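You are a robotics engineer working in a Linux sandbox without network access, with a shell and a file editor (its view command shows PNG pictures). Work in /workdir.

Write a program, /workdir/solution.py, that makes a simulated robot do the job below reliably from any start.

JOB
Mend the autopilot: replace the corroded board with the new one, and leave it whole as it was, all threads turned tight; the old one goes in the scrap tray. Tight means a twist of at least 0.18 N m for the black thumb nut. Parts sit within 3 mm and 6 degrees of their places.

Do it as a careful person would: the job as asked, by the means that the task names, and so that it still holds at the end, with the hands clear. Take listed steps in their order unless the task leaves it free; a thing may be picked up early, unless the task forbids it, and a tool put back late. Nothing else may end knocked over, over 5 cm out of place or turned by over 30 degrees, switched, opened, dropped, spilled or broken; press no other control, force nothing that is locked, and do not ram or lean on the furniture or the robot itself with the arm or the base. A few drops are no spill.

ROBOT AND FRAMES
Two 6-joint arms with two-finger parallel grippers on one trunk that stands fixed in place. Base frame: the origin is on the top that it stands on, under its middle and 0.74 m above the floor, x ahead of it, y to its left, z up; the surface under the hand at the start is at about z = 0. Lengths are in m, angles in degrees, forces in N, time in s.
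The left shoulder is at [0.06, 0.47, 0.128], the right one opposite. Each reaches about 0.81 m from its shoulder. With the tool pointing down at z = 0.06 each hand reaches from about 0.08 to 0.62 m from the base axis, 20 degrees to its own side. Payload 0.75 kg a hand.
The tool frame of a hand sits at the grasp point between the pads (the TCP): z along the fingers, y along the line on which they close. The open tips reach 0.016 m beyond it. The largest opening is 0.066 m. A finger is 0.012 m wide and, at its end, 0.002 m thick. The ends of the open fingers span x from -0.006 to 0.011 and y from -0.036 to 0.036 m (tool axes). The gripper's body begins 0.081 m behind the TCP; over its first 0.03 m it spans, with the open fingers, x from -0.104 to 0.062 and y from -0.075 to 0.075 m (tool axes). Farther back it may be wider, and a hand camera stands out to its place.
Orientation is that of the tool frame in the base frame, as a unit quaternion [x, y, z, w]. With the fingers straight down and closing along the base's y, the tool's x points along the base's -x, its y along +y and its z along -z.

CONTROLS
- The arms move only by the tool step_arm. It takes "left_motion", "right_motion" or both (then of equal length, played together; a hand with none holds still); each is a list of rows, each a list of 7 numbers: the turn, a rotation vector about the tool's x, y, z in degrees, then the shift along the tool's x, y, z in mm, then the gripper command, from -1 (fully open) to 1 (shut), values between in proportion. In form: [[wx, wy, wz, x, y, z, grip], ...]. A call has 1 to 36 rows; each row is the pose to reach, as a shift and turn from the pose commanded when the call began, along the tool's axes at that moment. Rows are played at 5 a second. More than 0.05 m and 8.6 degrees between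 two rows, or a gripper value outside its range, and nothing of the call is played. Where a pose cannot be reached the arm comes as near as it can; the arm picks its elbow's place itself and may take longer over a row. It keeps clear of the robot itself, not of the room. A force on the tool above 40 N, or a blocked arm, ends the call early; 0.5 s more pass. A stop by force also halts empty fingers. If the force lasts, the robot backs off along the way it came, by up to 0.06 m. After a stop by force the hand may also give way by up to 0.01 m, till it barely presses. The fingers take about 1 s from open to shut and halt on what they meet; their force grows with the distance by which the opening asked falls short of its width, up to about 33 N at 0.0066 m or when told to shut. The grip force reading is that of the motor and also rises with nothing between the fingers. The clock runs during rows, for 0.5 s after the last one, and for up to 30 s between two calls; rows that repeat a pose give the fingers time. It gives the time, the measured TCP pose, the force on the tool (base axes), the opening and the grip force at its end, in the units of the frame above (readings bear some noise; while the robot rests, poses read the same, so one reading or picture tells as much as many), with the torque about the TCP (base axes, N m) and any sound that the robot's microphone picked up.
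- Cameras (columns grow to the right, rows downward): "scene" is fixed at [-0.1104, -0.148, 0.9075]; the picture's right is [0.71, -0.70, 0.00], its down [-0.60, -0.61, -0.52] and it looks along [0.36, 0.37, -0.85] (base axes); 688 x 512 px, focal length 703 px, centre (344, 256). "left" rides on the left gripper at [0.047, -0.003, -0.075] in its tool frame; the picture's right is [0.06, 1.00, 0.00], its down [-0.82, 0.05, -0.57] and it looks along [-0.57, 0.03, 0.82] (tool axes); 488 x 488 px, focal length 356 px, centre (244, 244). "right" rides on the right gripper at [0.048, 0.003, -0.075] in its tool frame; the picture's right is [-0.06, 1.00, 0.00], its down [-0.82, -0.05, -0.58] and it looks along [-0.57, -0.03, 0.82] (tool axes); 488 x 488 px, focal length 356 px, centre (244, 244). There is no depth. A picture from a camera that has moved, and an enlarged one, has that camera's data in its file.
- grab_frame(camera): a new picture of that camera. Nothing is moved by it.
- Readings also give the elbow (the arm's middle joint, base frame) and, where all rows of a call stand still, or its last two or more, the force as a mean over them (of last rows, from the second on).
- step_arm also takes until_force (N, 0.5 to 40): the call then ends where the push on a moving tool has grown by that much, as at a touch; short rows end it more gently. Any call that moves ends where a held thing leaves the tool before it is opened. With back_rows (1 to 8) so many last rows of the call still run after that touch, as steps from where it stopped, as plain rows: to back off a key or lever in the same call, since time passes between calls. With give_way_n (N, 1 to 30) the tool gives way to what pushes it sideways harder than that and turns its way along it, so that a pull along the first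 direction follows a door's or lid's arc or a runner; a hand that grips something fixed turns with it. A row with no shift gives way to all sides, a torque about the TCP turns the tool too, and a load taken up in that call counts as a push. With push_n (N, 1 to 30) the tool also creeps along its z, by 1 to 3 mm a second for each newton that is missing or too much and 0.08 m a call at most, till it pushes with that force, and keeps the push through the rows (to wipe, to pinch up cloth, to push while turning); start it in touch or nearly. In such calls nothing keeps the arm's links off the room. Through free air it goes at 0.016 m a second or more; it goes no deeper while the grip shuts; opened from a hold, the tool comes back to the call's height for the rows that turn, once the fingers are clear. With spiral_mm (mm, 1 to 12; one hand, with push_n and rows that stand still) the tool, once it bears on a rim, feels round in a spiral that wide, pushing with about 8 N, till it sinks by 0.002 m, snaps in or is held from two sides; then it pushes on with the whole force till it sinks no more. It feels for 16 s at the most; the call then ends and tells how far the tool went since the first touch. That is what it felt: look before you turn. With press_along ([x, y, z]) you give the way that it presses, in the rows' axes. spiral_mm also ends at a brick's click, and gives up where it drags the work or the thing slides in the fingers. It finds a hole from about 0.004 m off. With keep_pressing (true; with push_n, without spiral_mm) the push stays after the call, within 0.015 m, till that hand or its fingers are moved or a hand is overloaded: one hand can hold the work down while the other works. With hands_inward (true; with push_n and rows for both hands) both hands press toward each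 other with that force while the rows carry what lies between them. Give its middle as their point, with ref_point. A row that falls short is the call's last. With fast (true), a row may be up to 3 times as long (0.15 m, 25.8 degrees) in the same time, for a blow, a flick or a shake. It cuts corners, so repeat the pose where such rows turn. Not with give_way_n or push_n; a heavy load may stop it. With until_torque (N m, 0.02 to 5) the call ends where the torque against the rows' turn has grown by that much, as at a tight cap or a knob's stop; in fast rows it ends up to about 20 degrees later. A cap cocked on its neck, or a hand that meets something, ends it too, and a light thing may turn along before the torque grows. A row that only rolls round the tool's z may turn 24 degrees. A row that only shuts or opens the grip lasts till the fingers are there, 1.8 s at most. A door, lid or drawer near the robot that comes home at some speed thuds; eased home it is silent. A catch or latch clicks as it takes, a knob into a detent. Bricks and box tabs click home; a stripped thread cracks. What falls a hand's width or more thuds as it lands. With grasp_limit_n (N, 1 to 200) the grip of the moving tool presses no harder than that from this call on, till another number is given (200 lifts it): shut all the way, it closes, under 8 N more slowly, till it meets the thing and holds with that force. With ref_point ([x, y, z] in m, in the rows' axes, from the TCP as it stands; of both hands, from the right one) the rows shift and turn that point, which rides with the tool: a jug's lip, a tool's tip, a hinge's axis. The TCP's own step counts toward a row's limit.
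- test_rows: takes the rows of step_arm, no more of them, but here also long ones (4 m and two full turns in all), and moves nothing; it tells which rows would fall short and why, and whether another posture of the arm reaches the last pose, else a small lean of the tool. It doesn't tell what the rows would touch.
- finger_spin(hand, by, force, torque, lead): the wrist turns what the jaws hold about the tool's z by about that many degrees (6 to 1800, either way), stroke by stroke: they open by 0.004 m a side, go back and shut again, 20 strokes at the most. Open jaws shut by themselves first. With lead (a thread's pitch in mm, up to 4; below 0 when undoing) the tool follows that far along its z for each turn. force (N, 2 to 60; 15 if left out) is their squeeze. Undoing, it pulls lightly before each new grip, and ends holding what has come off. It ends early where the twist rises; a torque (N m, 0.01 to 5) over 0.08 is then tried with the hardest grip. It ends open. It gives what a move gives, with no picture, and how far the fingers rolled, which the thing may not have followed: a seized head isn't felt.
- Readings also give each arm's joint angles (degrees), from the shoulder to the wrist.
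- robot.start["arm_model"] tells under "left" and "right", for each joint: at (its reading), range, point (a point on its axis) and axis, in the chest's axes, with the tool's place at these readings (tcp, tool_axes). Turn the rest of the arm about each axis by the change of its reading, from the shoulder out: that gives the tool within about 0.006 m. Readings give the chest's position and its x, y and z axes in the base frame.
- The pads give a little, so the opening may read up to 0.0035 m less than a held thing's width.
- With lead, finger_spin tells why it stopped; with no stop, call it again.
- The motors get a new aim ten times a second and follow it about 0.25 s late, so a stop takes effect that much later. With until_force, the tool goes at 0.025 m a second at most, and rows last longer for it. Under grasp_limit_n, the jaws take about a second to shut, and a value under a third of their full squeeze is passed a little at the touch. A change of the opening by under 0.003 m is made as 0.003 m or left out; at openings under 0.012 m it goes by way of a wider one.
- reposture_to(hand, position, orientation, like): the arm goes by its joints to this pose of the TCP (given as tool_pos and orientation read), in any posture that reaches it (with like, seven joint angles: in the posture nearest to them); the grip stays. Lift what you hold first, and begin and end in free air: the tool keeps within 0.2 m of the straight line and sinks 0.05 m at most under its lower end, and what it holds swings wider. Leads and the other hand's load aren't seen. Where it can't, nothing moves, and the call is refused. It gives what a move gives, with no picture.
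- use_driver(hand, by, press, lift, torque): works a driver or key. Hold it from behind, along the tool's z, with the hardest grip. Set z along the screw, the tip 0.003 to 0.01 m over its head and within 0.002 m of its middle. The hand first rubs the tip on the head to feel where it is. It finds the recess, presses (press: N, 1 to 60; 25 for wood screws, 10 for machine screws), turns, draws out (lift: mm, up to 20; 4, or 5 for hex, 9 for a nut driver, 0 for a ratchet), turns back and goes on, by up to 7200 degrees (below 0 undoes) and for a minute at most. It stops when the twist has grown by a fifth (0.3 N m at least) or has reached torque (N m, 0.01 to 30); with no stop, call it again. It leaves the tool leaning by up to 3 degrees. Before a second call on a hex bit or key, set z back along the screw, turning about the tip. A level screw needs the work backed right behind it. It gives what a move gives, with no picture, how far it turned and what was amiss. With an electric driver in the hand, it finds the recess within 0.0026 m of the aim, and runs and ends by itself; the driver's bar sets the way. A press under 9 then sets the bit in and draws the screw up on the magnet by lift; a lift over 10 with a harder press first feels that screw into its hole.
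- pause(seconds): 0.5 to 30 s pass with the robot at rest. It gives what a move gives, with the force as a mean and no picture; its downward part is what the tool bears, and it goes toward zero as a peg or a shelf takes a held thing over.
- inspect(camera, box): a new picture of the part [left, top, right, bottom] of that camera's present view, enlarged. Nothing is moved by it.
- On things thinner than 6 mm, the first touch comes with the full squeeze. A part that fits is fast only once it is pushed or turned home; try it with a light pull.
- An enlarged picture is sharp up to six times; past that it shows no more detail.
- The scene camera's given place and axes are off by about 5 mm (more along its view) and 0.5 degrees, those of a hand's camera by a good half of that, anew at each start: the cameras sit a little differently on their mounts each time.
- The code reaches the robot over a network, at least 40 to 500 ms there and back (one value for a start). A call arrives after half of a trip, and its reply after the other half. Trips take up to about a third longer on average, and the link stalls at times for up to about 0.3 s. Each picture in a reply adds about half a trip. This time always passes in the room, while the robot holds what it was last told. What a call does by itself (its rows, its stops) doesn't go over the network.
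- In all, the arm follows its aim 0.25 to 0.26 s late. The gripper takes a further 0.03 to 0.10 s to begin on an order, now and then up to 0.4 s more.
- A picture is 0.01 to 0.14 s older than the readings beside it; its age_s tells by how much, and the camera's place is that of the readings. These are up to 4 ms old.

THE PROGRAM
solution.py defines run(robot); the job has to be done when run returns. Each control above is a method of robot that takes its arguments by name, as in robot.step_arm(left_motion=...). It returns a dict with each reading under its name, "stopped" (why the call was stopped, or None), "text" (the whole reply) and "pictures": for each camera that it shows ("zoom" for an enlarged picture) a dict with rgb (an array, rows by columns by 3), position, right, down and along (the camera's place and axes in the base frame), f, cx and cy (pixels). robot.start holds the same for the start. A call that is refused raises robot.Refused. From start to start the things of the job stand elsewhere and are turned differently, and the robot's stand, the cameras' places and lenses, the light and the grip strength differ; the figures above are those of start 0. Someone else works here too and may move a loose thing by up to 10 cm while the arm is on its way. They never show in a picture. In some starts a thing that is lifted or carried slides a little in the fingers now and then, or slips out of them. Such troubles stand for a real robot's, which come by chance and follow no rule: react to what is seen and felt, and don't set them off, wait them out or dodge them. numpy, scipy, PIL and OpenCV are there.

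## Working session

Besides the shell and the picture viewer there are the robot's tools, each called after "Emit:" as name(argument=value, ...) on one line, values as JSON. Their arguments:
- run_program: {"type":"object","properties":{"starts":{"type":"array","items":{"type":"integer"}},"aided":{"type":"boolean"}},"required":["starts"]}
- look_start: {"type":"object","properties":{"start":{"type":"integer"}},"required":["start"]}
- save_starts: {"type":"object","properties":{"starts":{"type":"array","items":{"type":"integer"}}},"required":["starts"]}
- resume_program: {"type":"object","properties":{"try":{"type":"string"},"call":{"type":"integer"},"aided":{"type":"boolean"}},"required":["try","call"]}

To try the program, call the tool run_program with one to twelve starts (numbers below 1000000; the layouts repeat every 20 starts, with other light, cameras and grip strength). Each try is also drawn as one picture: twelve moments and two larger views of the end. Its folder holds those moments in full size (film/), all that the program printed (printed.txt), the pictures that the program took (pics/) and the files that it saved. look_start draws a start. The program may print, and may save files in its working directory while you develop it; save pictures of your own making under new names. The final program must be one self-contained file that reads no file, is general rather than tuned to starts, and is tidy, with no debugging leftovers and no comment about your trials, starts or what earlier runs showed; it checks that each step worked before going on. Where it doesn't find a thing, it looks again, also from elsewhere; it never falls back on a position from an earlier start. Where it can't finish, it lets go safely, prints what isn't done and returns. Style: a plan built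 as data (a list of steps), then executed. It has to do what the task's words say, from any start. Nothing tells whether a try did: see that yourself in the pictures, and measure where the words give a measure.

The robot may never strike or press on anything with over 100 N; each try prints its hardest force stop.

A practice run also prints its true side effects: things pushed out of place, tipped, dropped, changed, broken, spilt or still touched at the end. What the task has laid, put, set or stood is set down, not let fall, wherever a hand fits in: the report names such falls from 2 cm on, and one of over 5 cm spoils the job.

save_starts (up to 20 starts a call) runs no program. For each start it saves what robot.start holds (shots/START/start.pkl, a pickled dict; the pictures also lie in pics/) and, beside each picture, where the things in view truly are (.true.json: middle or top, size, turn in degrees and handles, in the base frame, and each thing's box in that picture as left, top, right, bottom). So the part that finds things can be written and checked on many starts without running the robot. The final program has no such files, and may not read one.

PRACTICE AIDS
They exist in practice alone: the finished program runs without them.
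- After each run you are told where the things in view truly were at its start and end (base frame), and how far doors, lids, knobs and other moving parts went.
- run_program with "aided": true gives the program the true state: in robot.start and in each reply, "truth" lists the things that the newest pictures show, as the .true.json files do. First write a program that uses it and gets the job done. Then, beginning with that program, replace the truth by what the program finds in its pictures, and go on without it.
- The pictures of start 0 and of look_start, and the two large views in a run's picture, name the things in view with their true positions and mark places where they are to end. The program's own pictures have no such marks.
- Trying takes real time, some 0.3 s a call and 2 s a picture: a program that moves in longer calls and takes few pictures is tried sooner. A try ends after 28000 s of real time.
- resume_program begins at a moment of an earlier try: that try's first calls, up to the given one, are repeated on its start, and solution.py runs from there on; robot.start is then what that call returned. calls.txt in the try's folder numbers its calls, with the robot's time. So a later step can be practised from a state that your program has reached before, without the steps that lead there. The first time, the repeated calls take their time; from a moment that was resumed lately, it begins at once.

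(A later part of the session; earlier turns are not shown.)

Emit:
run_program(starts=[21,22,25,26,28,29,30,31,32,33,36,39], aided=true)

```text
start 21: the program ran to its end; ended at 791 s after 336 calls; force stops 0; side effects: none; picture: runs/019_start21/film.png
truly, at the start (base frame, m): autopilot cover middle [0.31, 0.0, 0.07], turned -90.0 degrees; new board middle [0.241, -0.271, 0.038], turned -101.0 degrees; black thumb nut middle [0.31, 0.076, 0.112], turned -90.0 degrees; black thumb nut middle [0.31, -0.076, 0.112], turned -90.0 degrees; scrap tray top [0.133, 0.239, 0.004], turned -66.0 degrees; leaflet middle [0.52, -0.122, 0.133], turned -77.0 degrees; board stand middle [0.241, -0.271, 0.008], turned -101.0 degrees; scrap tray middle [0.133, 0.239, 0.018], turned -66.0 degrees
truly, at the end (base frame, m): autopilot cover middle [0.311, -0.001, 0.07], turned -90.0 degrees; black thumb nut middle [0.31, 0.076, 0.112], turned -76.0 degrees; black thumb nut middle [0.31, -0.076, 0.112], turned -50.0 degrees; corroded board middle [0.133, 0.237, 0.037], turned 128.0 degrees; scrap tray top [0.133, 0.238, 0.004], turned -66.0 degrees; board stand middle [0.241, -0.271, 0.008], turned -101.0 degrees; scrap tray middle [0.133, 0.238, 0.018], turned -66.0 degrees; leaflet middle [0.52, -0.122, 0.133], turned -77.0 degrees
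3.6] 0.2
[268]     ! ['stopped in row 12 (right hand): the torque grew by the amount asked; the commanded pose is now the measured on']
[268]   roll 100 twist -0.22 op 26.2 [314.7 -72.5 122.3] 0.6
[272]   roll -153 twist 0.24 op 26.9 [314.9 -72.8 122.4] 0.5
[273]   roll -145 twist 0.36 op 26.9 [314.9 -72.8 122.4] 2.7
[274]   roll -137 twist 0.32 op 26.6 [315.  -72.8 122.5] -0.2
[275]   roll -129 twist 0.32 op 26.2 [314.  -72.8 122.4] 0.7
[276]   roll -121 twist 0.45 op 26.2 [314.9 -72.6 122.3] 1.2
[277]   roll -114 twist 0.48 op 26.4 [315.3 -72.6 122.4] 0.4
[279] STEP 12 screw the left nut on tight t 659.9 wall 650
[280]   choose left nut left lean 0 yaw 0
[284]   find left nut left True 0.76,0.70/51 0.76,0.70/51 0.43,0.39/13 agr 1.00 [130.1 -31.3   0. ] -119 moved [ 0.1 -1.3  0.7] err [ 0.1 -1.5  0. ] yaw -70 tilt 0
[287]   find left nut left True 0.69,0.65/67 0.68,0.65/66 0.43,0.38/18 0.33,0.24/16 agr 1.00 [129.8 -31.2   0. ] -119 moved [-0.3  0.1 -0. ] err [-0.2 -1.4  0. ] yaw -70 tilt 0
[289]   lift left nut miss [-0.5  1.  -1.4  0.5 -0.2 -0.1] op 26.2
[292]   hold left nut 0.69,0.67/80 [-0.  -0.1  0.3 -0.1 -0.3  0. ] err [-0.8  0.9 -0.2] yaw -71 tilt 1
[292]   bearings left True 0.62,0.60/231 [-0.7  0.4 -0.   0.1  0.1 -0.1] at [314.6  83.1 165.2]
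[294]   hold left nut 0.65,0.61/76 [ 0.4 -0.  -0.6  0.1  0.2  0. ] err [-0.8  0.9  0.4] yaw -71 tilt 1
[294]   bearings left True 0.64,0.63/261 [-0.1 -0.1  0.  -0.  -0.   0. ] at [313.2  79.  139.3]
[295]   roll -160 twist -0.06 op 26.2 [313.2  78.6 135.6] 1.6
[297]   lower from [ 0.9 -0.4 14.4  0.1  0.1  0.3] to [-0.2 -0.2 -0.2 -0.  -0.1  0.1] push 11.6
[298]   press 5 [2.6, -2.3, 4.5] [ 0.  0.  0. -0. -0. -0.]
[299]   roll 160 twist 0.06 op 26.2 [315.   79.2 126.9] 5.1
[305]   roll 159 twist 0.13 op 26.6 [314.7  79.3 127.5] -0.1
[309]   roll 159 twist 0.12 op 26.4 [315.6  78.4 126.7] -1.0
[313]   roll 160 twist 0.11 op 26.2 [315.   79.  125.9] 0.2
[317]   roll 159 twist 0.06 op 26.9 [315.3  78.8 124.6] 0.2
[321]   roll 159 twist 0.06 op 26.2 [314.8  78.8 123.2] 0.7
[325]     ! ['stopped in row 14 (left hand): the torque grew by the amount asked; the commanded pose is now the measured one']
[325]   roll 110 twist -0.34 op 26.2 [314.8  79.7 122.3] 2.3
[329]   roll -153 twist 0.33 op 26.2 [314.2  79.6 123. ] 1.0
[330]   roll -146 twist 0.43 op 26.2 [314.2  79.6 123. ] -0.6
[331]   roll -138 twist 0.48 op 26.4 [314.3  79.  123. ] 0.8
[333] STEP 13 take the hands clear t 782.3 wall 739
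[336] DONE 791.1 wall 745

start 22: the program ran to its end; ended at 890 s after 372 calls; force stops 0; side effects: none; picture: runs/019_start22/film.png
truly, at the start (base frame, m): autopilot cover middle [0.36, 0.0, 0.07], turned -90.0 degrees; new board middle [0.339, -0.262, 0.038], turned -82.0 degrees; black thumb nut middle [0.36, 0.076, 0.112], turned -90.0 degrees; black thumb nut middle [0.36, -0.076, 0.112], turned -90.0 degrees; scrap tray top [0.38, 0.313, 0.004], turned -67.0 degrees; board stand middle [0.339, -0.262, 0.008], turned -82.0 degrees; scrap tray middle [0.38, 0.313, 0.018], turned -67.0 degrees; leaflet middle [0.666, 0.103, 0.133], turned -97.0 degrees
truly, at the end (base frame, m): autopilot cover middle [0.361, -0.001, 0.07], turned -90.0 degrees; black thumb nut middle [0.36, 0.076, 0.112], turned -33.0 degrees; black thumb nut middle [0.36, -0.076, 0.112], turned -24.0 degrees; corroded board middle [0.382, 0.313, 0.037], turned -68.0 degrees; scrap tray top [0.381, 0.313, 0.004], turned -67.0 degrees; scrap tray middle [0.381, 0.313, 0.018], turned -67.0 degrees; board stand middle [0.339, -0.262, 0.008], turned -82.0 degrees
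0.3
[303]     ! ['stopped in row 13 (right hand): the torque grew by the amount asked; the commanded pose is now the measured on']
[303]   roll 105 twist -0.20 op 26.8 [354.4 -71.2 122.3] 1.7
[307]   roll -153 twist 0.24 op 27.0 [354.3 -70.7 122.4] -0.2
[308]   roll -145 twist 0.27 op 27.0 [354.3 -70.7 122.4] 0.2
[309]   roll -137 twist 0.28 op 26.8 [354.1 -70.9 122.4] -0.1
[310]   roll -129 twist 0.34 op 26.2 [353.9 -70.9 122.4] 0.1
[311]   roll -121 twist 0.42 op 26.2 [353.6 -70.8 122.4] -0.6
[312]   roll -114 twist 0.50 op 26.2 [353.9 -70.8 122.5] 0.1
[314] STEP 12 screw the left nut on tight t 750.3 wall 722
[315]   choose left nut left lean 0 yaw -150
[319]   find left nut left True 0.76,0.70/50 0.74,0.69/50 0.17,0.11/8 0.25,0.18/9 agr 1.00 [189.7  -1.7   0. ] 120 moved [-0.3 -1.7 -0.1] err [-0.4 -1.  -0. ] yaw -69 tilt 0
[322]   find left nut left True 0.67,0.63/64 0.66,0.62/62 0.27,0.15/7 agr 0.75 [189.3  -0.7   0. ] 120 moved [-0.3  1.  -0.1] err [-0.7 -0.  -0. ] yaw -69 tilt 0
[324]   lift left nut miss [-1.3  0.6 -0.  -0.3 -0.2  0.2] op 26.4
[327]   hold left nut 0.70,0.65/76 [-0.5 -0.1  0.3 -0.1  1.5 -0. ] err [ 0.   0.  -0.4] yaw -70 tilt 0
[327]   bearings left True 0.69,0.67/265 [-0.5  0.4  0.2  0.1  0.1  0. ] at [354.8  81.7 164.6]
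[329]   hold left nut 0.66,0.63/71 [-0.  -0.   0.1 -0.   0.2 -0. ] err [-0.7 -0.4  0.2] yaw -70 tilt 2
[329]   bearings left True 0.70,0.68/275 [ 0.   0.5 -0.3  0.1  0.1  0.1] at [353.6  80.8 144.7]
[330]   roll -159 twist -0.08 op 26.0 [354.1  81.6 143.4] 1.2
[333]   lower from [ 0.2  0.1 14.3 -0.1 -0.1 -0.2] to [-0.6 -0.3  0.  -0.3 -0.1 -0.3] push 12.1
[334]   press 5 [2.7, -3.7, 2.2] [ 0.  -0.   0.1  0.  -0.   0. ]
[335]   roll 160 twist 0.09 op 26.0 [353.4  80.8 129.3] 0.2
[341]   roll 159 twist 0.12 op 26.2 [354.3  80.5 130. ] 0.2
[345]   roll 159 twist 0.09 op 27.0 [353.9  80.3 128. ] 0.7
[349]   roll 159 twist 0.07 op 26.0 [353.9  80.6 127.2] 4.1
[353]   roll 159 twist 0.12 op 26.6 [353.7  80.6 125.8] 0.7
[357]   roll 159 twist 0.13 op 26.8 [353.4  80.8 124.6] 1.5
[361]     ! ['stopped in row 13 (left hand): the torque grew by the amount asked; the commanded pose is now the measured one']
[361]   roll 103 twist -0.28 op 26.0 [352.5  81.  121.9] 0.1
[365]   roll -153 twist 0.36 op 26.8 [352.8  81.5 122.4] -0.1
[366]   roll -145 twist 0.44 op 26.8 [352.9  81.6 122.3] 0.2
[367]   roll -137 twist 0.41 op 27.0 [352.8  81.  122.5] -0.2
[369] STEP 13 take the hands clear t 880.4 wall 818
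[372] DONE 889.6 wall 823

start 25: the program ran to its end; ended at 835 s after 337 calls; force stops 0; side effects: none; picture: runs/019_start25/film.png
truly, at the start (base frame, m): autopilot cover middle [0.36, 0.15, 0.07], turned -90.0 degrees; new board middle [0.271, -0.071, 0.038], turned -75.0 degrees; black thumb nut middle [0.36, 0.226, 0.112], turned -90.0 degrees; black thumb nut middle [0.36, 0.074, 0.112], turned -90.0 degrees; scrap tray top [0.253, 0.368, 0.004], turned -116.0 degrees; scrap tray middle [0.253, 0.368, 0.018], turned -116.0 degrees; leaflet middle [0.672, 0.186, 0.133], turned -82.0 degrees
truly, at the end (base frame, m): autopilot cover middle [0.36, 0.15, 0.07], turned -90.0 degrees; black thumb nut middle [0.36, 0.226, 0.112], turned 62.0 degrees; black thumb nut middle [0.36, 0.074, 0.112], turned -144.0 degrees; corroded board middle [0.255, 0.37, 0.037], turned 170.0 degrees; scrap tray top [0.253, 0.367, 0.004], turned -116.0 degrees; scrap tray middle [0.253, 0.367, 0.018], turned -116.0 degrees; board stand middle [0.271, -0.069, 0.008], turned -75.0 degrees
mount asked; the commanded pose is now the measured one']
[268]   roll 92 twist -0.25 op 26.9 [370.9  79.8 123.2] 0.2
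[272]   roll -153 twist 0.23 op 26.1 [370.7  80.  122.7] -0.8
[273]   roll -145 twist 0.31 op 25.9 [370.8  80.4 122.8] 0.2
[274]   roll -138 twist 0.40 op 26.1 [370.9  80.3 122.9] 0.3
[275]   roll -130 twist 0.51 op 26.2 [371.   79.9 123.2] 2.4
[277] STEP 12 screw the left nut on tight t 684.1 wall 628
[278]   choose left nut left lean 0 yaw -120
[282]   find left nut left True 0.78,0.70/51 0.78,0.70/51 0.19,0.13/8 0.12,0.09/5 agr 1.00 [190.6 149.3   0. ] -120 moved [ 0.6 -0.7  0.4] err [-0.8  0.6  0. ] yaw -72 tilt 0
[285]   find left nut left True 0.69,0.62/66 0.69,0.64/67 0.16,0.10/9 0.13,0.10/8 agr 0.67 [190.6 149.7   0. ] -120 moved [-0.1  0.4 -0. ] err [-0.9  1.1  0. ] yaw -72 tilt 0
[287]   lift left nut miss [ 0.7  0.3 -0.7  0.2 -0.1  0.3] op 26.2
[290]   hold left nut 0.69,0.65/77 [-0.3 -0.2  0.6  0.1  1.5  0. ] err [ 0.7 -0.1 -0.3] yaw -71 tilt 0
[290]   bearings left True 0.70,0.67/273 [ 0.3 -0.3 -0.1  0.  -0.  -0.1] at [372.7 232.2 163.1]
[292]   hold left nut 0.64,0.61/71 [ 0.  -0.1 -0.1  0.1 -0.2 -0. ] err [ 0.6 -0.1 -0.6] yaw -72 tilt 2
[292]   bearings left True 0.67,0.64/263 [ 0.1  0.1  0.3  0.   0.  -0. ] at [371.3 231.9 143. ]
[293]   roll -159 twist -0.08 op 26.2 [371.2 232.3 141.8] 1.1
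[295]   lower from [ 0.5 -0.3 16.4 -0.7 -0.1  0.3] to [-0.8 -0.2 -0.4 -0.4 -0.1  0.4] push 8.3
[296]   press 5 [1.5, -0.3, 1.3] [ 0.   0.  -0.1  0.  -0.   0. ]
[297]   roll 159 twist 0.12 op 26.1 [372.9 231.  128.2] -2.6
[303]   roll 160 twist 0.11 op 26.2 [372.8 231.1 128.2] 0.3
[307]   roll 159 twist 0.11 op 26.9 [373.1 230.9 127.6] 0.7
[311]   roll 160 twist 0.04 op 26.1 [372.4 231.  125.9] 1.3
[315]   roll 159 twist 0.07 op 26.7 [372.4 231.2 125.1] -0.4
[319]   roll 159 twist 0.10 op 26.2 [372.9 231.  124. ] 0.6
[323]     ! ['stopped in row 13 (left hand): the torque grew by the amount asked; the commanded pose is now the measured one']
[323]   roll 101 twist -0.25 op 26.1 [372.1 231.6 122.8] -0.1
[327]   roll -153 twist 0.27 op 26.9 [371.6 231.6 122.9] -0.2
[328]   roll -146 twist 0.40 op 26.9 [371.7 231.8 122.9] 0.3
[329]   roll -137 twist 0.35 op 26.9 [371.7 231.8 123. ] 0.3
[330]   roll -129 twist 0.20 op 26.4 [371.7 231.7 122.9] 0.1
[331]   roll -122 twist 0.41 op 26.1 [371.7 231.6 123. ] 0.8
[332]   roll -114 twist 0.46 op 26.2 [371.7 231.3 123. ] 0.8
[334] STEP 13 take the hands clear t 825.6 wall 745
[337] DONE 834.9 wall 749

start 26: the program ran to its end; ended at 566 s after 249 calls; force stops 0; side effects: none; picture: runs/019_start26/film.png
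truly, at the start (base frame, m): autopilot cover middle [0.31, 0.0, 0.07], turned -90.0 degrees; black thumb nut middle [0.31, 0.076, 0.112], turned -90.0 degrees; black thumb nut middle [0.31, -0.076, 0.112], turned -90.0 degrees; scrap tray top [0.214, 0.227, 0.004], turned -79.0 degrees; board stand middle [0.238, -0.185, 0.008], turned -120.0 degrees; leaflet middle [0.584, -0.098, 0.133], turned -95.0 degrees; scrap tray middle [0.214, 0.227, 0.018], turned -79.0 degrees
truly, at the end (base frame, m): retaining bar middle [0.436, 0.082, 0.006], turned -89.0 degrees; autopilot cover middle [0.436, 0.318, 0.054], turned -89.0 degrees; compass board middle [0.31, 0.042, 0.053], turned -90.0 degrees; processor board middle [0.31, -0.042, 0.053], turned -90.0 degrees; new board middle [0.31, 0.0, 0.053], turned -90.0 degrees; black thumb nut middle [0.163, 0.046, 0.008], turned -135.0 degrees; corroded board middle [0.217, 0.226, 0.037], turned 146.0 degrees; scrap tray top [0.215, 0.226, 0.004], turned -79.0 degrees; scrap tray middle [0.215, 0.226, 0.018], turned -79.0 degrees; board stand middle [0.237, -0.185, 0.008], turned -119.0 degrees
 4.2 0.3] err [2.2 3.4 0. ] yaw -1 tilt 0
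[203]   choose bar left lean 10 yaw -90
[206]   find bar left True 0.85,0.77/177 0.72,0.20/146 0.67,0.19/53 0.71,0.18/63 agr 1.00 [430.6  64.4   0. ] 0 moved [-2.5 -3.2 -0.3] err [-0.3  0.2  0. ] yaw -1 tilt 0
[209]   find bar left False 0.80,0.79/265 0.69,0.19/200 0.40,0.03/109 0.55,0.04/154
  the bar isn't where it was
[212]   find bar scene True 0.77,0.53/61 0.77,0.42/59 0.79,0.53/59 0.63,0.29/50 agr 0.62 [433.1  61.8   0. ] 0 moved [ 2.5 -2.6  0.2] err [ 2.2 -2.3 -0. ] yaw -1 tilt 0
[212]   choose bar left lean 10 yaw -90
[215]   find bar left True 0.85,0.81/180 0.69,0.16/53 0.69,0.20/53 0.69,0.17/74 agr 1.00 [430.9  63.6   0. ] 0 moved [-2.2  1.8 -0.2] err [-0.  -0.5 -0. ] yaw -1 tilt 0
[218]   find bar left False 0.80,0.79/263 0.26,0.03/70 0.25,0.17/72 0.39,0.02/106
  the bar isn't where it was
[221]   find bar scene True 0.78,0.53/58 0.76,0.42/59 0.78,0.53/58 0.64,0.30/51 agr 0.75 [433.1  67.    0. ] 0 moved [2.2 3.4 0.3] err [2.2 2.9 0. ] yaw -1 tilt 0
[221]   choose bar left lean 10 yaw -90
[224]   find bar left True 0.85,0.80/179 0.72,0.20/147 0.70,0.18/55 0.70,0.17/73 agr 1.00 [430.8  63.7   0. ] 0 moved [-2.3 -3.3 -0.2] err [-0.1 -0.5  0. ] yaw -1 tilt 0
[227]   find bar left False 0.81,0.79/267 0.22,0.04/64 0.39,0.02/109 0.53,0.04/144
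  the bar isn't where it was
[230]   find bar scene True 0.77,0.53/57 0.76,0.49/58 0.79,0.49/58 0.63,0.31/50 agr 0.75 [433.1  67.7   0. ] 0 moved [2.3 4.1 0.2] err [2.2 3.6 0. ] yaw -1 tilt 0
[230]   choose bar left lean 10 yaw -90
[233]   find bar left True 0.84,0.77/175 0.72,0.21/145 0.72,0.16/61 0.69,0.13/93 agr 1.00 [430.8  63.6   0. ] 0 moved [-2.3 -4.1 -0.3] err [-0.1 -0.5  0. ] yaw -1 tilt 0
[236]   find bar left False 0.80,0.79/264 0.39,0.02/109 0.19,0.04/53 0.80,0.79/261
  the bar isn't where it was
[239]   find bar scene True 0.78,0.52/59 0.79,0.55/58 0.74,0.46/58 0.80,0.65/61 agr 0.62 [433.  65.   0.] 0 moved [ 2.2  1.4 -0.1] err [2.1 0.9 0. ] yaw -1 tilt 0
[239]   choose bar left lean 10 yaw -90
[242]   find bar left True 0.85,0.81/179 0.72,0.18/147 0.73,0.20/55 0.68,0.14/51 agr 1.00 [430.9  63.3   0. ] 0 moved [-2.1 -1.7  0.1] err [-0.  -0.8 -0. ] yaw -1 tilt 0
[245]   find bar left False 0.80,0.79/266 0.27,0.17/80 0.42,0.02/123 0.56,0.05/151
  the bar isn't where it was
[248]   find bar scene True 0.80,0.54/59 0.80,0.53/60 0.76,0.50/60 0.81,0.65/62 agr 0.75 [433.1  66.    0. ] 0 moved [2.2 2.7 0.2] err [2.2 1.9 0. ] yaw -1 tilt 0
STOPPED 6 tries have failed

start 28: the program ran to its end; ended at 478 s after 203 calls; force stops 0; side effects: none; picture: runs/019_start28/film.png
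truly, at the start (base frame, m): autopilot cover middle [0.31, 0.0, 0.07], turned -90.0 degrees; new board middle [0.155, -0.147, 0.038], turned -71.0 degrees; black thumb nut middle [0.31, 0.076, 0.112], turned -90.0 degrees; black thumb nut middle [0.31, -0.076, 0.112], turned -90.0 degrees; board stand middle [0.155, -0.147, 0.008], turned -71.0 degrees; leaflet middle [0.583, 0.085, 0.133], turned -96.0 degrees; scrap tray middle [0.097, 0.251, 0.018], turned -95.0 degrees
truly, at the end (base frame, m): retaining bar middle [0.309, 0.205, 0.006], turned -44.0 degrees; autopilot cover middle [0.337, -0.326, 0.054], turned -90.0 degrees; compass board middle [0.31, 0.042, 0.053], turned -90.0 degrees; processor board middle [0.31, -0.042, 0.053], turned -90.0 degrees; new board middle [0.31, 0.0, 0.053], turned -90.0 degrees; black thumb nut middle [0.125, -0.03, 0.008], turned -137.0 degrees; black thumb nut middle [0.157, 0.066, 0.008], turned -139.0 degrees; corroded board middle [0.094, 0.249, 0.037], turned 115.0 degrees; scrap tray top [0.096, 0.25, 0.004], turned -95.0 degrees; scrap tray middle [0.096, 0.25, 0.018], turned -95.0 degrees; board stand middle [0.155, -0.148, 0.008], turned -71.0 degrees

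[158]     ! ['stopped in row 13 (left hand): the force on the tool changed by as much as was asked; the commanded pose now l']
[158]   lower from [ 0.6 -0.1 44.2  0.1  0.1 -0.2] to [ 0.4 -3.2  1.9 -0.3 -0.  -0. ] push 0.6
[161] STEP 7 see which way round the new board stands t 383.9 wall 356
[162]   choose new board right lean 15 yaw 20
[166]   find stand right True 0.85,0.83/197 0.85,0.83/197 0.85,0.84/197 0.14,0.14/35 agr 1.00 [ 159.6 -147.6    0. ] 19 moved [ 0.9  4.  -0.2] err [-0.   1.5 -0.5] yaw 0 tilt 0
[166] STEP 8 plug in the new board t 395.9 wall 370
[167]   choose new board right lean 15 yaw 19
[169]   find stand right True 0.85,0.83/189 0.64,0.19/127 0.85,0.83/189 agr 1.00 [ 159.4 -147.9    0. ] 19 moved [-0.1 -0.3 -0. ] err [-0.2  1.2 -0.5] yaw 0 tilt 0
[172]   find stand right True 0.80,0.79/242 0.63,0.06/182 0.57,0.12/168 agr 1.00 [ 159.  -147.5    0. ] 19 moved [-0.4  0.4  0. ] err [-0.6  1.5 -0.5] yaw 0 tilt 0
[174]   lift new board miss [-0.4  0.7 -0.3 -0.  -0.4 -0.2] op 10.8
[177]   hold new board 0.72,0.69/115 [ 1.5  0.   2.9  0.   0.4 -0.1] err [-0.2  0.7 -0.2] yaw 0 tilt 1
[177]   bearings right True 0.76,0.69/391 [ 0.7 -0.3 -0.5  0.  -0.3  0.3] at [315.4  -2.1 171.9]
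[179]   hold new board 0.75,0.72/122 [ 1.  -0.  -1.1  0.1  0.7  0.1] err [-0.6  0.8  0.7] yaw 0 tilt 1
[179]   bearings right True 0.74,0.70/402 [ 0.2 -0.8 -0.  -0.  -0.2 -0.2] at [317.1  -3.8 112.5]
[182]   lower from [-0.5 -0.3 15.8  0.1  0.1 -0. ] to [ 0.4  0.2  1.8  0.6 -0.1 -0.1] push 7.6
[183]   press 14 [0.5, -1.1, 10.8] [-0.  -0.6 -0.2 -0.  -0.1 -0. ]
[184]   press 20 [3.1, 6.2, 17.7] [-0.3 -0.2 -0.1  0.1 -0.   0. ]
[185]     ! ['heard: snap']
[185]   press 26 [3.2, 7.4, 24.9] [-0.1 -0.  -0.9 -0.   0.  -0. ]
[188] STEP 9 put the bar back t 442.4 wall 424
[189]   choose bar left lean 10 yaw -45
[193]   find bar left True 0.85,0.81/182 0.74,0.38/25 0.84,0.83/179 0.72,0.37/27 agr 1.00 [372.4 207.8   0. ] 45 moved [ 2.4 -2.2  0.3] err [0.8 0.8 0. ] yaw 0 tilt 0
[196]   find bar left True 0.00,0.00/0 0.82,0.16/77 0.91,0.28/74 0.91,0.38/71 agr 1.00 [508.2 110.2   0. ] -6 moved [135.9 -97.6 -51.1] err [194.6 -92.8   0. ] yaw -52 tilt 0
  the bar has been moved
  neither arm has the room and the reach to move the bar
  neither arm has the room and the reach to move the bar
  neither arm has the room and the reach to move the bar
  neither arm has the room and the reach to move the bar
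  neither arm has the room and the reach to move the bar
STOPPED 6 tries have failed

start 29: the program ran to its end; ended at 856 s after 355 calls; force stops 0; side effects: none; picture: runs/019_start29/film.png
truly, at the start (base frame, m): autopilot cover middle [0.31, 0.0, 0.07], turned -90.0 degrees; new board middle [0.306, -0.288, 0.038], turned -122.0 degrees; black thumb nut middle [0.31, 0.076, 0.112], turned -90.0 degrees; black thumb nut middle [0.31, -0.076, 0.112], turned -90.0 degrees; scrap tray top [0.279, 0.352, 0.004], turned -111.0 degrees; board stand middle [0.306, -0.288, 0.008], turned -122.0 degrees; leaflet middle [0.569, 0.094, 0.133], turned -97.0 degrees; scrap tray middle [0.279, 0.352, 0.018], turned -111.0 degrees
truly, at the end (base frame, m): autopilot cover middle [0.31, 0.0, 0.07], turned -90.0 degrees; black thumb nut middle [0.31, 0.076, 0.112], turned -42.0 degrees; black thumb nut middle [0.31, -0.076, 0.112], turned -58.0 degrees; corroded board middle [0.28, 0.351, 0.037], turned -51.0 degrees; scrap tray top [0.279, 0.352, 0.004], turned -111.0 degrees; scrap tray middle [0.279, 0.352, 0.018], turned -111.0 degrees; board stand middle [0.305, -0.289, 0.008], turned -122.0 degrees
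6.2 [312.2 -84.4 125.5] 2.3
[281]   roll 159 twist 0.14 op 26.7 [312.3 -84.7 124. ] 0.3
[285]   roll 159 twist 0.13 op 26.2 [312.1 -84.9 123.3] -0.8
[289]     ! ['stopped in row 14 (right hand): the torque grew by the amount asked; the commanded pose is now the measured on']
[289]   roll 108 twist -0.27 op 26.2 [311.9 -84.9 122.5] 0.2
[293]   roll -153 twist 0.35 op 26.2 [311.9 -85.  123.1] 0.8
[294]   roll -146 twist 0.46 op 26.2 [312.1 -84.9 123.1] -0.2
[295]   roll -138 twist 0.53 op 26.4 [312.6 -84.9 123.1] -0.1
[297] STEP 12 screw the left nut on tight t 712.1 wall 720
[298]   find left nut scene False 0.16,0.11/3 0.45,0.31/7 0.49,0.41/7 0.49,0.41/8
[298]   choose left nut left lean 0 yaw -30
[302]   find left nut left True 0.79,0.73/55 0.79,0.73/54 0.36,0.31/12 0.33,0.29/17 agr 1.00 [129.7 -62.    0. ] -120 moved [-0.3 -2.   0. ] err [-0.1 -1.   0. ] yaw -75 tilt 0
[305]   find left nut left True 0.71,0.65/71 0.71,0.65/70 0.48,0.40/18 0.11,0.09/11 agr 0.70 [129.7 -61.9   0. ] -120 moved [-0.1  0.1 -0.2] err [-0.1 -1.   0. ] yaw -75 tilt 0
[307]   lift left nut miss [-1.3  0.1 -1.9  0.2  0.3 -0.4] op 26.2
[310]   hold left nut 0.67,0.61/83 [-0.2 -0.   0.5  0.  -0.8  0.1] err [-0.6  0.8 -0.1] yaw -76 tilt 1
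[310]   bearings left True 0.72,0.69/268 [-0.3 -0.2  0.1 -0.   0.   0. ] at [309.8  70.  166. ]
[312]   hold left nut 0.62,0.59/76 [ 0.1 -0.  -0.   0.2  0.2  0. ] err [-0.8  0.3  0.9] yaw -75 tilt 1
[312]   bearings left True 0.74,0.67/300 [-0.2 -0.  -0.3  0.  -0.  -0. ] at [311.9  66.3 138.7]
[313]   roll -159 twist -0.05 op 26.2 [311.5  67.1 136.8] 0.6
[317]   lower from [-0.2  1.7 13.5  0.1  0.5 -0.1] to [ 0.4  0.1  0.1 -0.2 -0.1  0.3] push 8.9
[318]   press 5 [0.6, -1.0, 4.0] [-0.1 -0.  -0.   0.   0.   0. ]
[319]   roll 159 twist 0.11 op 26.2 [312.6  66.8 126.8] 3.9
[325]   roll 160 twist 0.10 op 26.5 [312.5  66.8 125.8] -0.6
[329]   roll 160 twist 0.05 op 26.4 [312.7  66.7 125.6] 0.5
[333]   roll 159 twist 0.09 op 26.2 [311.   67.8 125.3] -1.0
[337]   roll 159 twist 0.07 op 26.9 [311.5  67.3 125.1] -0.1
[341]   roll 159 twist 0.10 op 26.2 [312.4  66.6 124.7] 0.0
[345]     ! ['stopped in row 14 (left hand): the torque grew by the amount asked; the commanded pose is now the measured one']
[345]   roll 106 twist -0.34 op 26.2 [312.1  67.9 123.8] 0.4
[349]   roll -153 twist 0.38 op 26.2 [311.3  67.5 123.8] 1.3
[350]   roll -146 twist 0.60 op 26.2 [311.2  67.2 123.8] -0.8
[352] STEP 13 take the hands clear t 846.3 wall 821
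[355] DONE 855.5 wall 826

start 30: the program ran to its end; ended at 847 s after 343 calls; force stops 0; side effects: none; picture: runs/019_start30/film.png
truly, at the start (base frame, m): autopilot cover middle [0.36, 0.0, 0.07], turned -90.0 degrees; new board middle [0.32, -0.209, 0.038], turned -122.0 degrees; black thumb nut middle [0.36, 0.076, 0.112], turned -90.0 degrees; black thumb nut middle [0.36, -0.076, 0.112], turned -90.0 degrees; scrap tray top [0.337, 0.383, 0.004], turned -103.0 degrees; board stand middle [0.32, -0.209, 0.008], turned -122.0 degrees; scrap tray middle [0.337, 0.383, 0.018], turned -103.0 degrees; leaflet middle [0.538, -0.009, 0.133], turned -95.0 degrees
truly, at the end (base frame, m): autopilot cover middle [0.36, 0.0, 0.07], turned -90.0 degrees; black thumb nut middle [0.36, 0.076, 0.112], turned -36.0 degrees; black thumb nut middle [0.36, -0.076, 0.112], turned -82.0 degrees; corroded board middle [0.338, 0.384, 0.037], turned -163.0 degrees; scrap tray middle [0.338, 0.383, 0.018], turned -103.0 degrees; board stand middle [0.319, -0.21, 0.008], turned -122.0 degrees
 roll 160 twist 0.04 op 26.7 [368.5 -72.7 127.2] -0.4
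[264]   roll 160 twist 0.06 op 26.7 [368.7 -71.9 126.8] 4.1
[268]   roll 159 twist 0.11 op 26.0 [368.9 -71.5 124.8] 2.6
[272]   roll 159 twist 0.10 op 26.9 [368.8 -71.7 123.2] -0.9
[276]   roll 159 twist 0.08 op 26.0 [368.6 -73.  122.6] -0.1
[280]     ! ['stopped in row 14 (right hand): the torque grew by the amount asked; the commanded pose is now the measured on']
[280]   roll 110 twist -0.29 op 26.2 [368.8 -73.  122.2] -0.7
[284]   roll -153 twist 0.36 op 26.0 [368.2 -72.8 122.3] 0.6
[285]   roll -145 twist 0.46 op 26.2 [368.7 -72.7 122.3] 5.4
[287] STEP 12 screw the left nut on tight t 707.2 wall 682
[288]   choose left nut left lean 0 yaw -150
[292]   find left nut left True 0.73,0.66/48 0.71,0.65/46 0.16,0.10/8 0.23,0.22/10 agr 1.00 [190.3  -1.    0. ] 120 moved [ 0.3 -1.   0.2] err [-1.2 -0.6  0. ] yaw -70 tilt 0
[295]   find left nut left True 0.68,0.64/63 0.68,0.64/63 0.26,0.16/8 0.26,0.17/12 agr 1.00 [190.5  -1.1   0. ] 120 moved [ 0.2 -0.1  0.1] err [-1.  -0.7  0. ] yaw -70 tilt 0
[297]   lift left nut miss [-0.2  0.6  0.  -0.1 -0.1  0.3] op 26.2
[300]   hold left nut 0.71,0.68/75 [ 0.  -0.1  0.3 -0.   0.   0. ] err [-0.7  0.6 -0.1] yaw -71 tilt 0
[300]   bearings left True 0.62,0.59/228 [ 0.1 -0.3  0.   0.  -0.  -0.1] at [369.1  78.8 166.8]
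[302]   hold left nut 0.64,0.57/68 [-0.  -0.   0.3  0.1  0.4 -0. ] err [-0.4 -0.1 -0.5] yaw -71 tilt 0
[302]   bearings left True 0.62,0.59/242 [ 0.  -0.1 -0.   0.   0.  -0. ] at [368.3  79.7 145.5]
[303]   roll -159 twist -0.06 op 26.2 [367.6  80.8 144. ] 0.2
[305]   lower from [-0.4 -0.  14.  -0.1  0.  -0.1] to [-0.2 -0.5 -1.  -0.3 -0.1 -0.1] push 12.0
[306]   press 5 [0.2, -1.2, 2.6] [ 0.  -0.   0.   0.  -0.2 -0. ]
[307]   roll 160 twist 0.06 op 26.0 [368.6  79.1 128.2] 3.7
[313]   roll 159 twist 0.08 op 26.7 [368.4  79.6 126.7] 0.4
[317]   roll 160 twist 0.13 op 26.7 [367.2  80.  125.2] 0.4
[321]   roll 159 twist 0.09 op 26.0 [367.7  79.9 125.2] -1.3
[325]   roll 159 twist 0.05 op 26.7 [368.7  79.2 124.7] 0.6
[329]   roll 159 twist 0.13 op 26.7 [368.2  79.4 122.7] -0.5
[333]     ! ['stopped in row 14 (left hand): the torque grew by the amount asked; the commanded pose is now the measured one']
[333]   roll 108 twist -0.31 op 26.0 [367.9  79.1 122.8] 1.4
[337]   roll -153 twist 0.36 op 26.0 [368.5  79.8 122.6] -0.1
[338]   roll -145 twist 0.41 op 26.0 [368.5  79.7 122.6] 1.0
[340] STEP 13 take the hands clear t 837.9 wall 779
[343] DONE 847.4 wall 784

start 31: the program ran to its end; ended at 826 s after 350 calls; force stops 0; side effects: none; picture: runs/019_start31/film.png
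truly, at the start (base frame, m): autopilot cover middle [0.26, -0.05, 0.07], turned -90.0 degrees; new board middle [0.166, -0.295, 0.038], turned -53.0 degrees; black thumb nut middle [0.26, 0.026, 0.112], turned -90.0 degrees; black thumb nut middle [0.26, -0.126, 0.112], turned -90.0 degrees; scrap tray top [0.259, 0.256, 0.004], turned -110.0 degrees; leaflet middle [0.53, 0.078, 0.133], turned -109.0 degrees; board stand middle [0.166, -0.295, 0.008], turned -53.0 degrees; scrap tray middle [0.259, 0.256, 0.018], turned -110.0 degrees
truly, at the end (base frame, m): autopilot cover middle [0.26, -0.049, 0.07], turned -90.0 degrees; black thumb nut middle [0.26, 0.026, 0.112], turned 121.0 degrees; black thumb nut middle [0.26, -0.126, 0.112], turned -74.0 degrees; corroded board middle [0.26, 0.255, 0.037], turned 176.0 degrees; scrap tray top [0.259, 0.255, 0.004], turned -110.0 degrees; scrap tray middle [0.259, 0.255, 0.018], turned -110.0 degrees; board stand middle [0.166, -0.296, 0.008], turned -53.0 degrees
0.10 op 26.1 [ 242.5 -127.4  124.5] 1.9
[276]   roll 160 twist 0.12 op 26.7 [ 242.6 -127.6  124.2] 1.7
[280]   roll 159 twist 0.15 op 26.7 [ 242.4 -127.3  123.3] 0.1
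[284]     ! ['stopped in row 13 (right hand): the torque grew by the amount asked; the commanded pose is now the measured on']
[284]   roll 104 twist -0.23 op 26.1 [ 242.2 -127.1  123.1] 0.7
[288]   roll -153 twist 0.23 op 26.7 [ 242.4 -127.3  123.2] 2.1
[289]   roll -145 twist 0.44 op 26.7 [ 242.4 -127.3  123.2] -0.7
[290]   roll -137 twist 0.48 op 26.7 [ 241.9 -127.6  123.3] -0.7
[292] STEP 12 screw the left nut on tight t 682.9 wall 659
[293]   choose left nut left lean 0 yaw 30
[297]   find left nut left True 0.81,0.75/54 0.80,0.75/52 0.42,0.36/7 0.61,0.45/17 agr 1.00 [128.1 118.2   0. ] 120 moved [-1.9 -1.8  0.1] err [-0.1  2.5  0. ] yaw -69 tilt 0
[300]   find left nut left True 0.74,0.68/67 0.74,0.67/67 0.47,0.34/8 0.35,0.24/10 agr 0.78 [128.4 117.4   0. ] 120 moved [ 0.3 -0.9  0.2] err [0.1 1.7 0. ] yaw -69 tilt 0
[302]   lift left nut miss [ 0.  -1.  -0.  -0.1 -0.1  0.2] op 26.4
[305]   hold left nut 0.72,0.64/76 [-0.1 -0.1  1.1  0.1  1.5  0. ] err [-0.2  0.   0.3] yaw -69 tilt 1
[305]   bearings left True 0.69,0.66/255 [-0.6 -0.8 -0.  -0.1  0.   0.1] at [241.6  25.8 168.8]
[307]   hold left nut 0.67,0.61/70 [-0.9 -0.1  1.   0.  -1.   0. ] err [-1.1 -1.3 -1.4] yaw -69 tilt 2
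[307]   bearings left True 0.69,0.66/272 [-0.1 -0.1  0.1 -0.  -0.1 -0.1] at [243.3  25.  143.3]
[308]   roll -159 twist -0.11 op 26.4 [242.9  25.8 140.7] -0.8
[311]   lower from [ 0.5  0.5 14.8  0.1 -0.1  0. ] to [ 0.   0.3 -1.6  0.   0.   0.2] push 11.2
[312]   press 5 [-3.3, 7.2, -1.0] [ 0.  -0.  -0.   0.1  0.1  0. ]
[313]   roll 159 twist 0.12 op 26.1 [242.9  23.6 129. ] 2.6
[319]   roll 159 twist 0.12 op 26.1 [243.3  23.3 128. ] 0.6
[323]   roll 160 twist 0.12 op 26.4 [243.5  22.9 125.3] 0.1
[327]   roll 159 twist 0.10 op 26.1 [242.1  24.3 122.6] -0.7
[331]   roll 160 twist 0.12 op 26.7 [240.9  25.4 122.6] 0.4
[335]   roll 159 twist 0.09 op 26.4 [241.4  24.9 123.1] 0.2
[339]     ! ['stopped in row 14 (left hand): the torque grew by the amount asked; the commanded pose is now the measured one']
[339]   roll 114 twist -0.37 op 26.1 [242.5  24.4 122.8] 0.3
[343]   roll -154 twist 0.35 op 26.1 [242.3  23.9 122.8] 2.1
[344]   roll -145 twist 0.43 op 26.1 [242.   23.8 122.7] 1.4
[345]   roll -138 twist 0.51 op 26.1 [241.9  23.6 122.7] 1.8
[347] STEP 13 take the hands clear t 816.8 wall 760
[350] DONE 825.5 wall 764

start 32: the program ran to its end; ended at 885 s after 341 calls; force stops 0; side effects: none; picture: runs/019_start32/film.png
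truly, at the start (base frame, m): autopilot cover middle [0.31, 0.0, 0.07], turned -90.0 degrees; new board middle [0.148, -0.216, 0.038], turned -96.0 degrees; black thumb nut middle [0.31, 0.076, 0.112], turned -90.0 degrees; black thumb nut middle [0.31, -0.076, 0.112], turned -90.0 degrees; scrap tray top [0.22, 0.231, 0.004], turned -92.0 degrees; board stand middle [0.148, -0.216, 0.008], turned -96.0 degrees; scrap tray middle [0.22, 0.231, 0.018], turned -92.0 degrees; leaflet middle [0.555, -0.021, 0.133], turned -110.0 degrees
truly, at the end (base frame, m): autopilot cover middle [0.31, 0.0, 0.07], turned -90.0 degrees; black thumb nut middle [0.31, 0.076, 0.112], turned 18.0 degrees; black thumb nut middle [0.31, -0.076, 0.112], turned -77.0 degrees; corroded board middle [0.221, 0.229, 0.037], turned -93.0 degrees; scrap tray top [0.22, 0.231, 0.004], turned -92.0 degrees; scrap tray middle [0.22, 0.231, 0.018], turned -92.0 degrees; board stand middle [0.148, -0.216, 0.008], turned -96.0 degrees
267]   roll 100 twist -0.20 op 26.4 [304.6 -83.1 122. ] 1.4
[271]   roll -153 twist 0.22 op 26.8 [303.6 -82.3 121.9] -0.2
[272]   roll -145 twist 0.41 op 26.8 [303.5 -82.3 121.9] 0.1
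[273]   roll -137 twist 0.24 op 26.8 [303.9 -82.1 121.9] 0.5
[274]   roll -129 twist 0.20 op 26.4 [303.  -82.4 121.9] -0.3
[278]     ! ['stopped in row 2 (right hand): the torque grew by the amount asked; the commanded pose is now the measured one']
[278]   roll -155 twist -0.43 op 26.4 [303.7 -82.3 122.4] 0.3
[282]   roll -153 twist 0.32 op 26.0 [303.2 -82.4 122.3] 1.2
[283]   roll -146 twist 0.51 op 26.0 [303.3 -82.3 122.4] 0.3
[285] STEP 12 screw the left nut on tight t 734.2 wall 683
[286]   choose left nut left lean 0 yaw -90
[290]   find left nut left True 0.75,0.65/49 0.76,0.65/49 0.25,0.14/21 0.22,0.12/18 agr 1.00 [129.1 -28.4   0. ] -120 moved [-0.9  1.6 -0.2] err [-1.   1.7  0. ] yaw -74 tilt 0
[293]   find left nut left True 0.72,0.64/65 0.71,0.62/64 0.24,0.13/14 agr 0.80 [129.2 -28.6   0. ] -120 moved [ 0.1 -0.2  0. ] err [-0.9  1.5  0. ] yaw -74 tilt 0
[295]   lift left nut miss [-1.4  0.3 -2.5  0.  -0.2 -0.2] op 26.0
[298]   hold left nut 0.67,0.61/72 [-0.7 -0.1  0.9  0.  -1.3 -0. ] err [-0.2  0.3 -0.9] yaw -75 tilt 0
[298]   bearings left True 0.68,0.65/257 [ 0.3  0.3  0.2 -0.   0.  -0. ] at [305.3  70.3 164.2]
[300]   hold left nut 0.62,0.59/67 [-0.  -0.   0.2  0.1  0.5 -0. ] err [ 0.2 -0.3 -0.3] yaw -75 tilt 1
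[300]   bearings left True 0.71,0.66/283 [ 0.3  0.2 -0.1 -0.  -0.  -0. ] at [304.7  69.4 141.7]
[301]   roll -160 twist -0.09 op 26.0 [303.3  69.  139.2] 1.8
[303]   lower from [ 0.2  0.5 16.5 -0.  -0.1 -0.2] to [ 0.   0.2  1.7 -0.2 -0.4 -0.1] push 13.9
[304]   press 5 [-0.5, 1.2, 2.1] [-0.1  0.1  0.1  0.  -0.  -0. ]
[305]   roll 160 twist 0.13 op 26.0 [305.2  69.6 128.5] 1.1
[311]   roll 160 twist 0.12 op 26.8 [304.7  70.  127.7] -0.4
[315]   roll 160 twist 0.09 op 26.4 [305.4  69.2 126.6] 0.0
[319]   roll 160 twist 0.12 op 26.0 [305.2  69.5 125.5] -0.3
[323]   roll 159 twist 0.13 op 26.8 [304.3  70.2 123.6] 4.5
[327]   roll 159 twist 0.06 op 26.4 [303.7  70.7 122.9] 0.5
[331]     ! ['stopped in row 14 (left hand): the torque grew by the amount asked; the commanded pose is now the measured one']
[331]   roll 110 twist -0.38 op 26.4 [303.7  70.2 122.7] -0.2
[335]   roll -153 twist 0.39 op 26.0 [304.1  70.2 122.8] 1.0
[336]   roll -146 twist 0.48 op 26.4 [304.1  70.1 122.8] 0.5
[338] STEP 13 take the hands clear t 875.1 wall 784
[341] DONE 884.9 wall 789

start 33: the program ran to its end; ended at 886 s after 366 calls; force stops 0; side effects: none; picture: runs/019_start33/film.png
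truly, at the start (base frame, m): autopilot cover middle [0.36, 0.0, 0.07], turned -90.0 degrees; new board middle [0.198, -0.177, 0.038], turned -72.0 degrees; black thumb nut middle [0.36, 0.076, 0.112], turned -90.0 degrees; black thumb nut middle [0.36, -0.076, 0.112], turned -90.0 degrees; scrap tray top [0.161, 0.21, 0.004], turned -102.0 degrees; board stand middle [0.198, -0.177, 0.008], turned -72.0 degrees; leaflet middle [0.6, -0.137, 0.133], turned -107.0 degrees; scrap tray middle [0.161, 0.21, 0.018], turned -102.0 degrees
truly, at the end (base frame, m): autopilot cover middle [0.36, 0.001, 0.07], turned -90.0 degrees; black thumb nut middle [0.36, 0.076, 0.112], turned -32.0 degrees; black thumb nut middle [0.36, -0.076, 0.112], turned 69.0 degrees; corroded board middle [0.161, 0.209, 0.037], turned -102.0 degrees; scrap tray top [0.162, 0.209, 0.004], turned -102.0 degrees; scrap tray middle [0.162, 0.209, 0.018], turned -102.0 degrees; board stand middle [0.199, -0.177, 0.008], turned -72.0 degrees
128.6] 0.8
[285]   roll 160 twist 0.12 op 26.0 [357.3 -61.2 126.9] -0.1
[289]   roll 159 twist 0.10 op 26.5 [356.8 -63.3 124.4] 0.2
[293]   roll 159 twist 0.10 op 26.7 [356.5 -63.3 123.5] 2.5
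[297]   roll 159 twist 0.12 op 26.0 [356.5 -63.4 122.9] -0.9
[301]     ! ['stopped in row 14 (right hand): the torque grew by the amount asked; the commanded pose is now the measured on']
[301]   roll 107 twist -0.39 op 26.0 [356.5 -63.2 122.3] -0.2
[305]   roll -153 twist 0.44 op 26.2 [356.3 -63.4 121.6] 1.4
[306]   roll -145 twist 0.47 op 26.2 [356.8 -63.  121.5] 0.8
[308] STEP 12 screw the left nut on tight t 741.8 wall 691
[309]   choose left nut left lean 0 yaw -150
[313]   find left nut left True 0.75,0.69/48 0.72,0.65/45 0.36,0.26/16 0.22,0.21/9 agr 1.00 [189.7  -3.    0. ] 120 moved [-0.3 -3.   0.4] err [-0.1 -0.9  0. ] yaw -68 tilt 0
[316]   find left nut left True 0.67,0.63/63 0.67,0.63/62 0.16,0.15/5 agr 0.70 [190.2  -2.7   0. ] 120 moved [0.5 0.3 0.1] err [ 0.4 -0.6  0. ] yaw -68 tilt 0
[318]   lift left nut miss [ 0.1 -0.2 -0.3 -0.2 -0.1 -0.4] op 26.5
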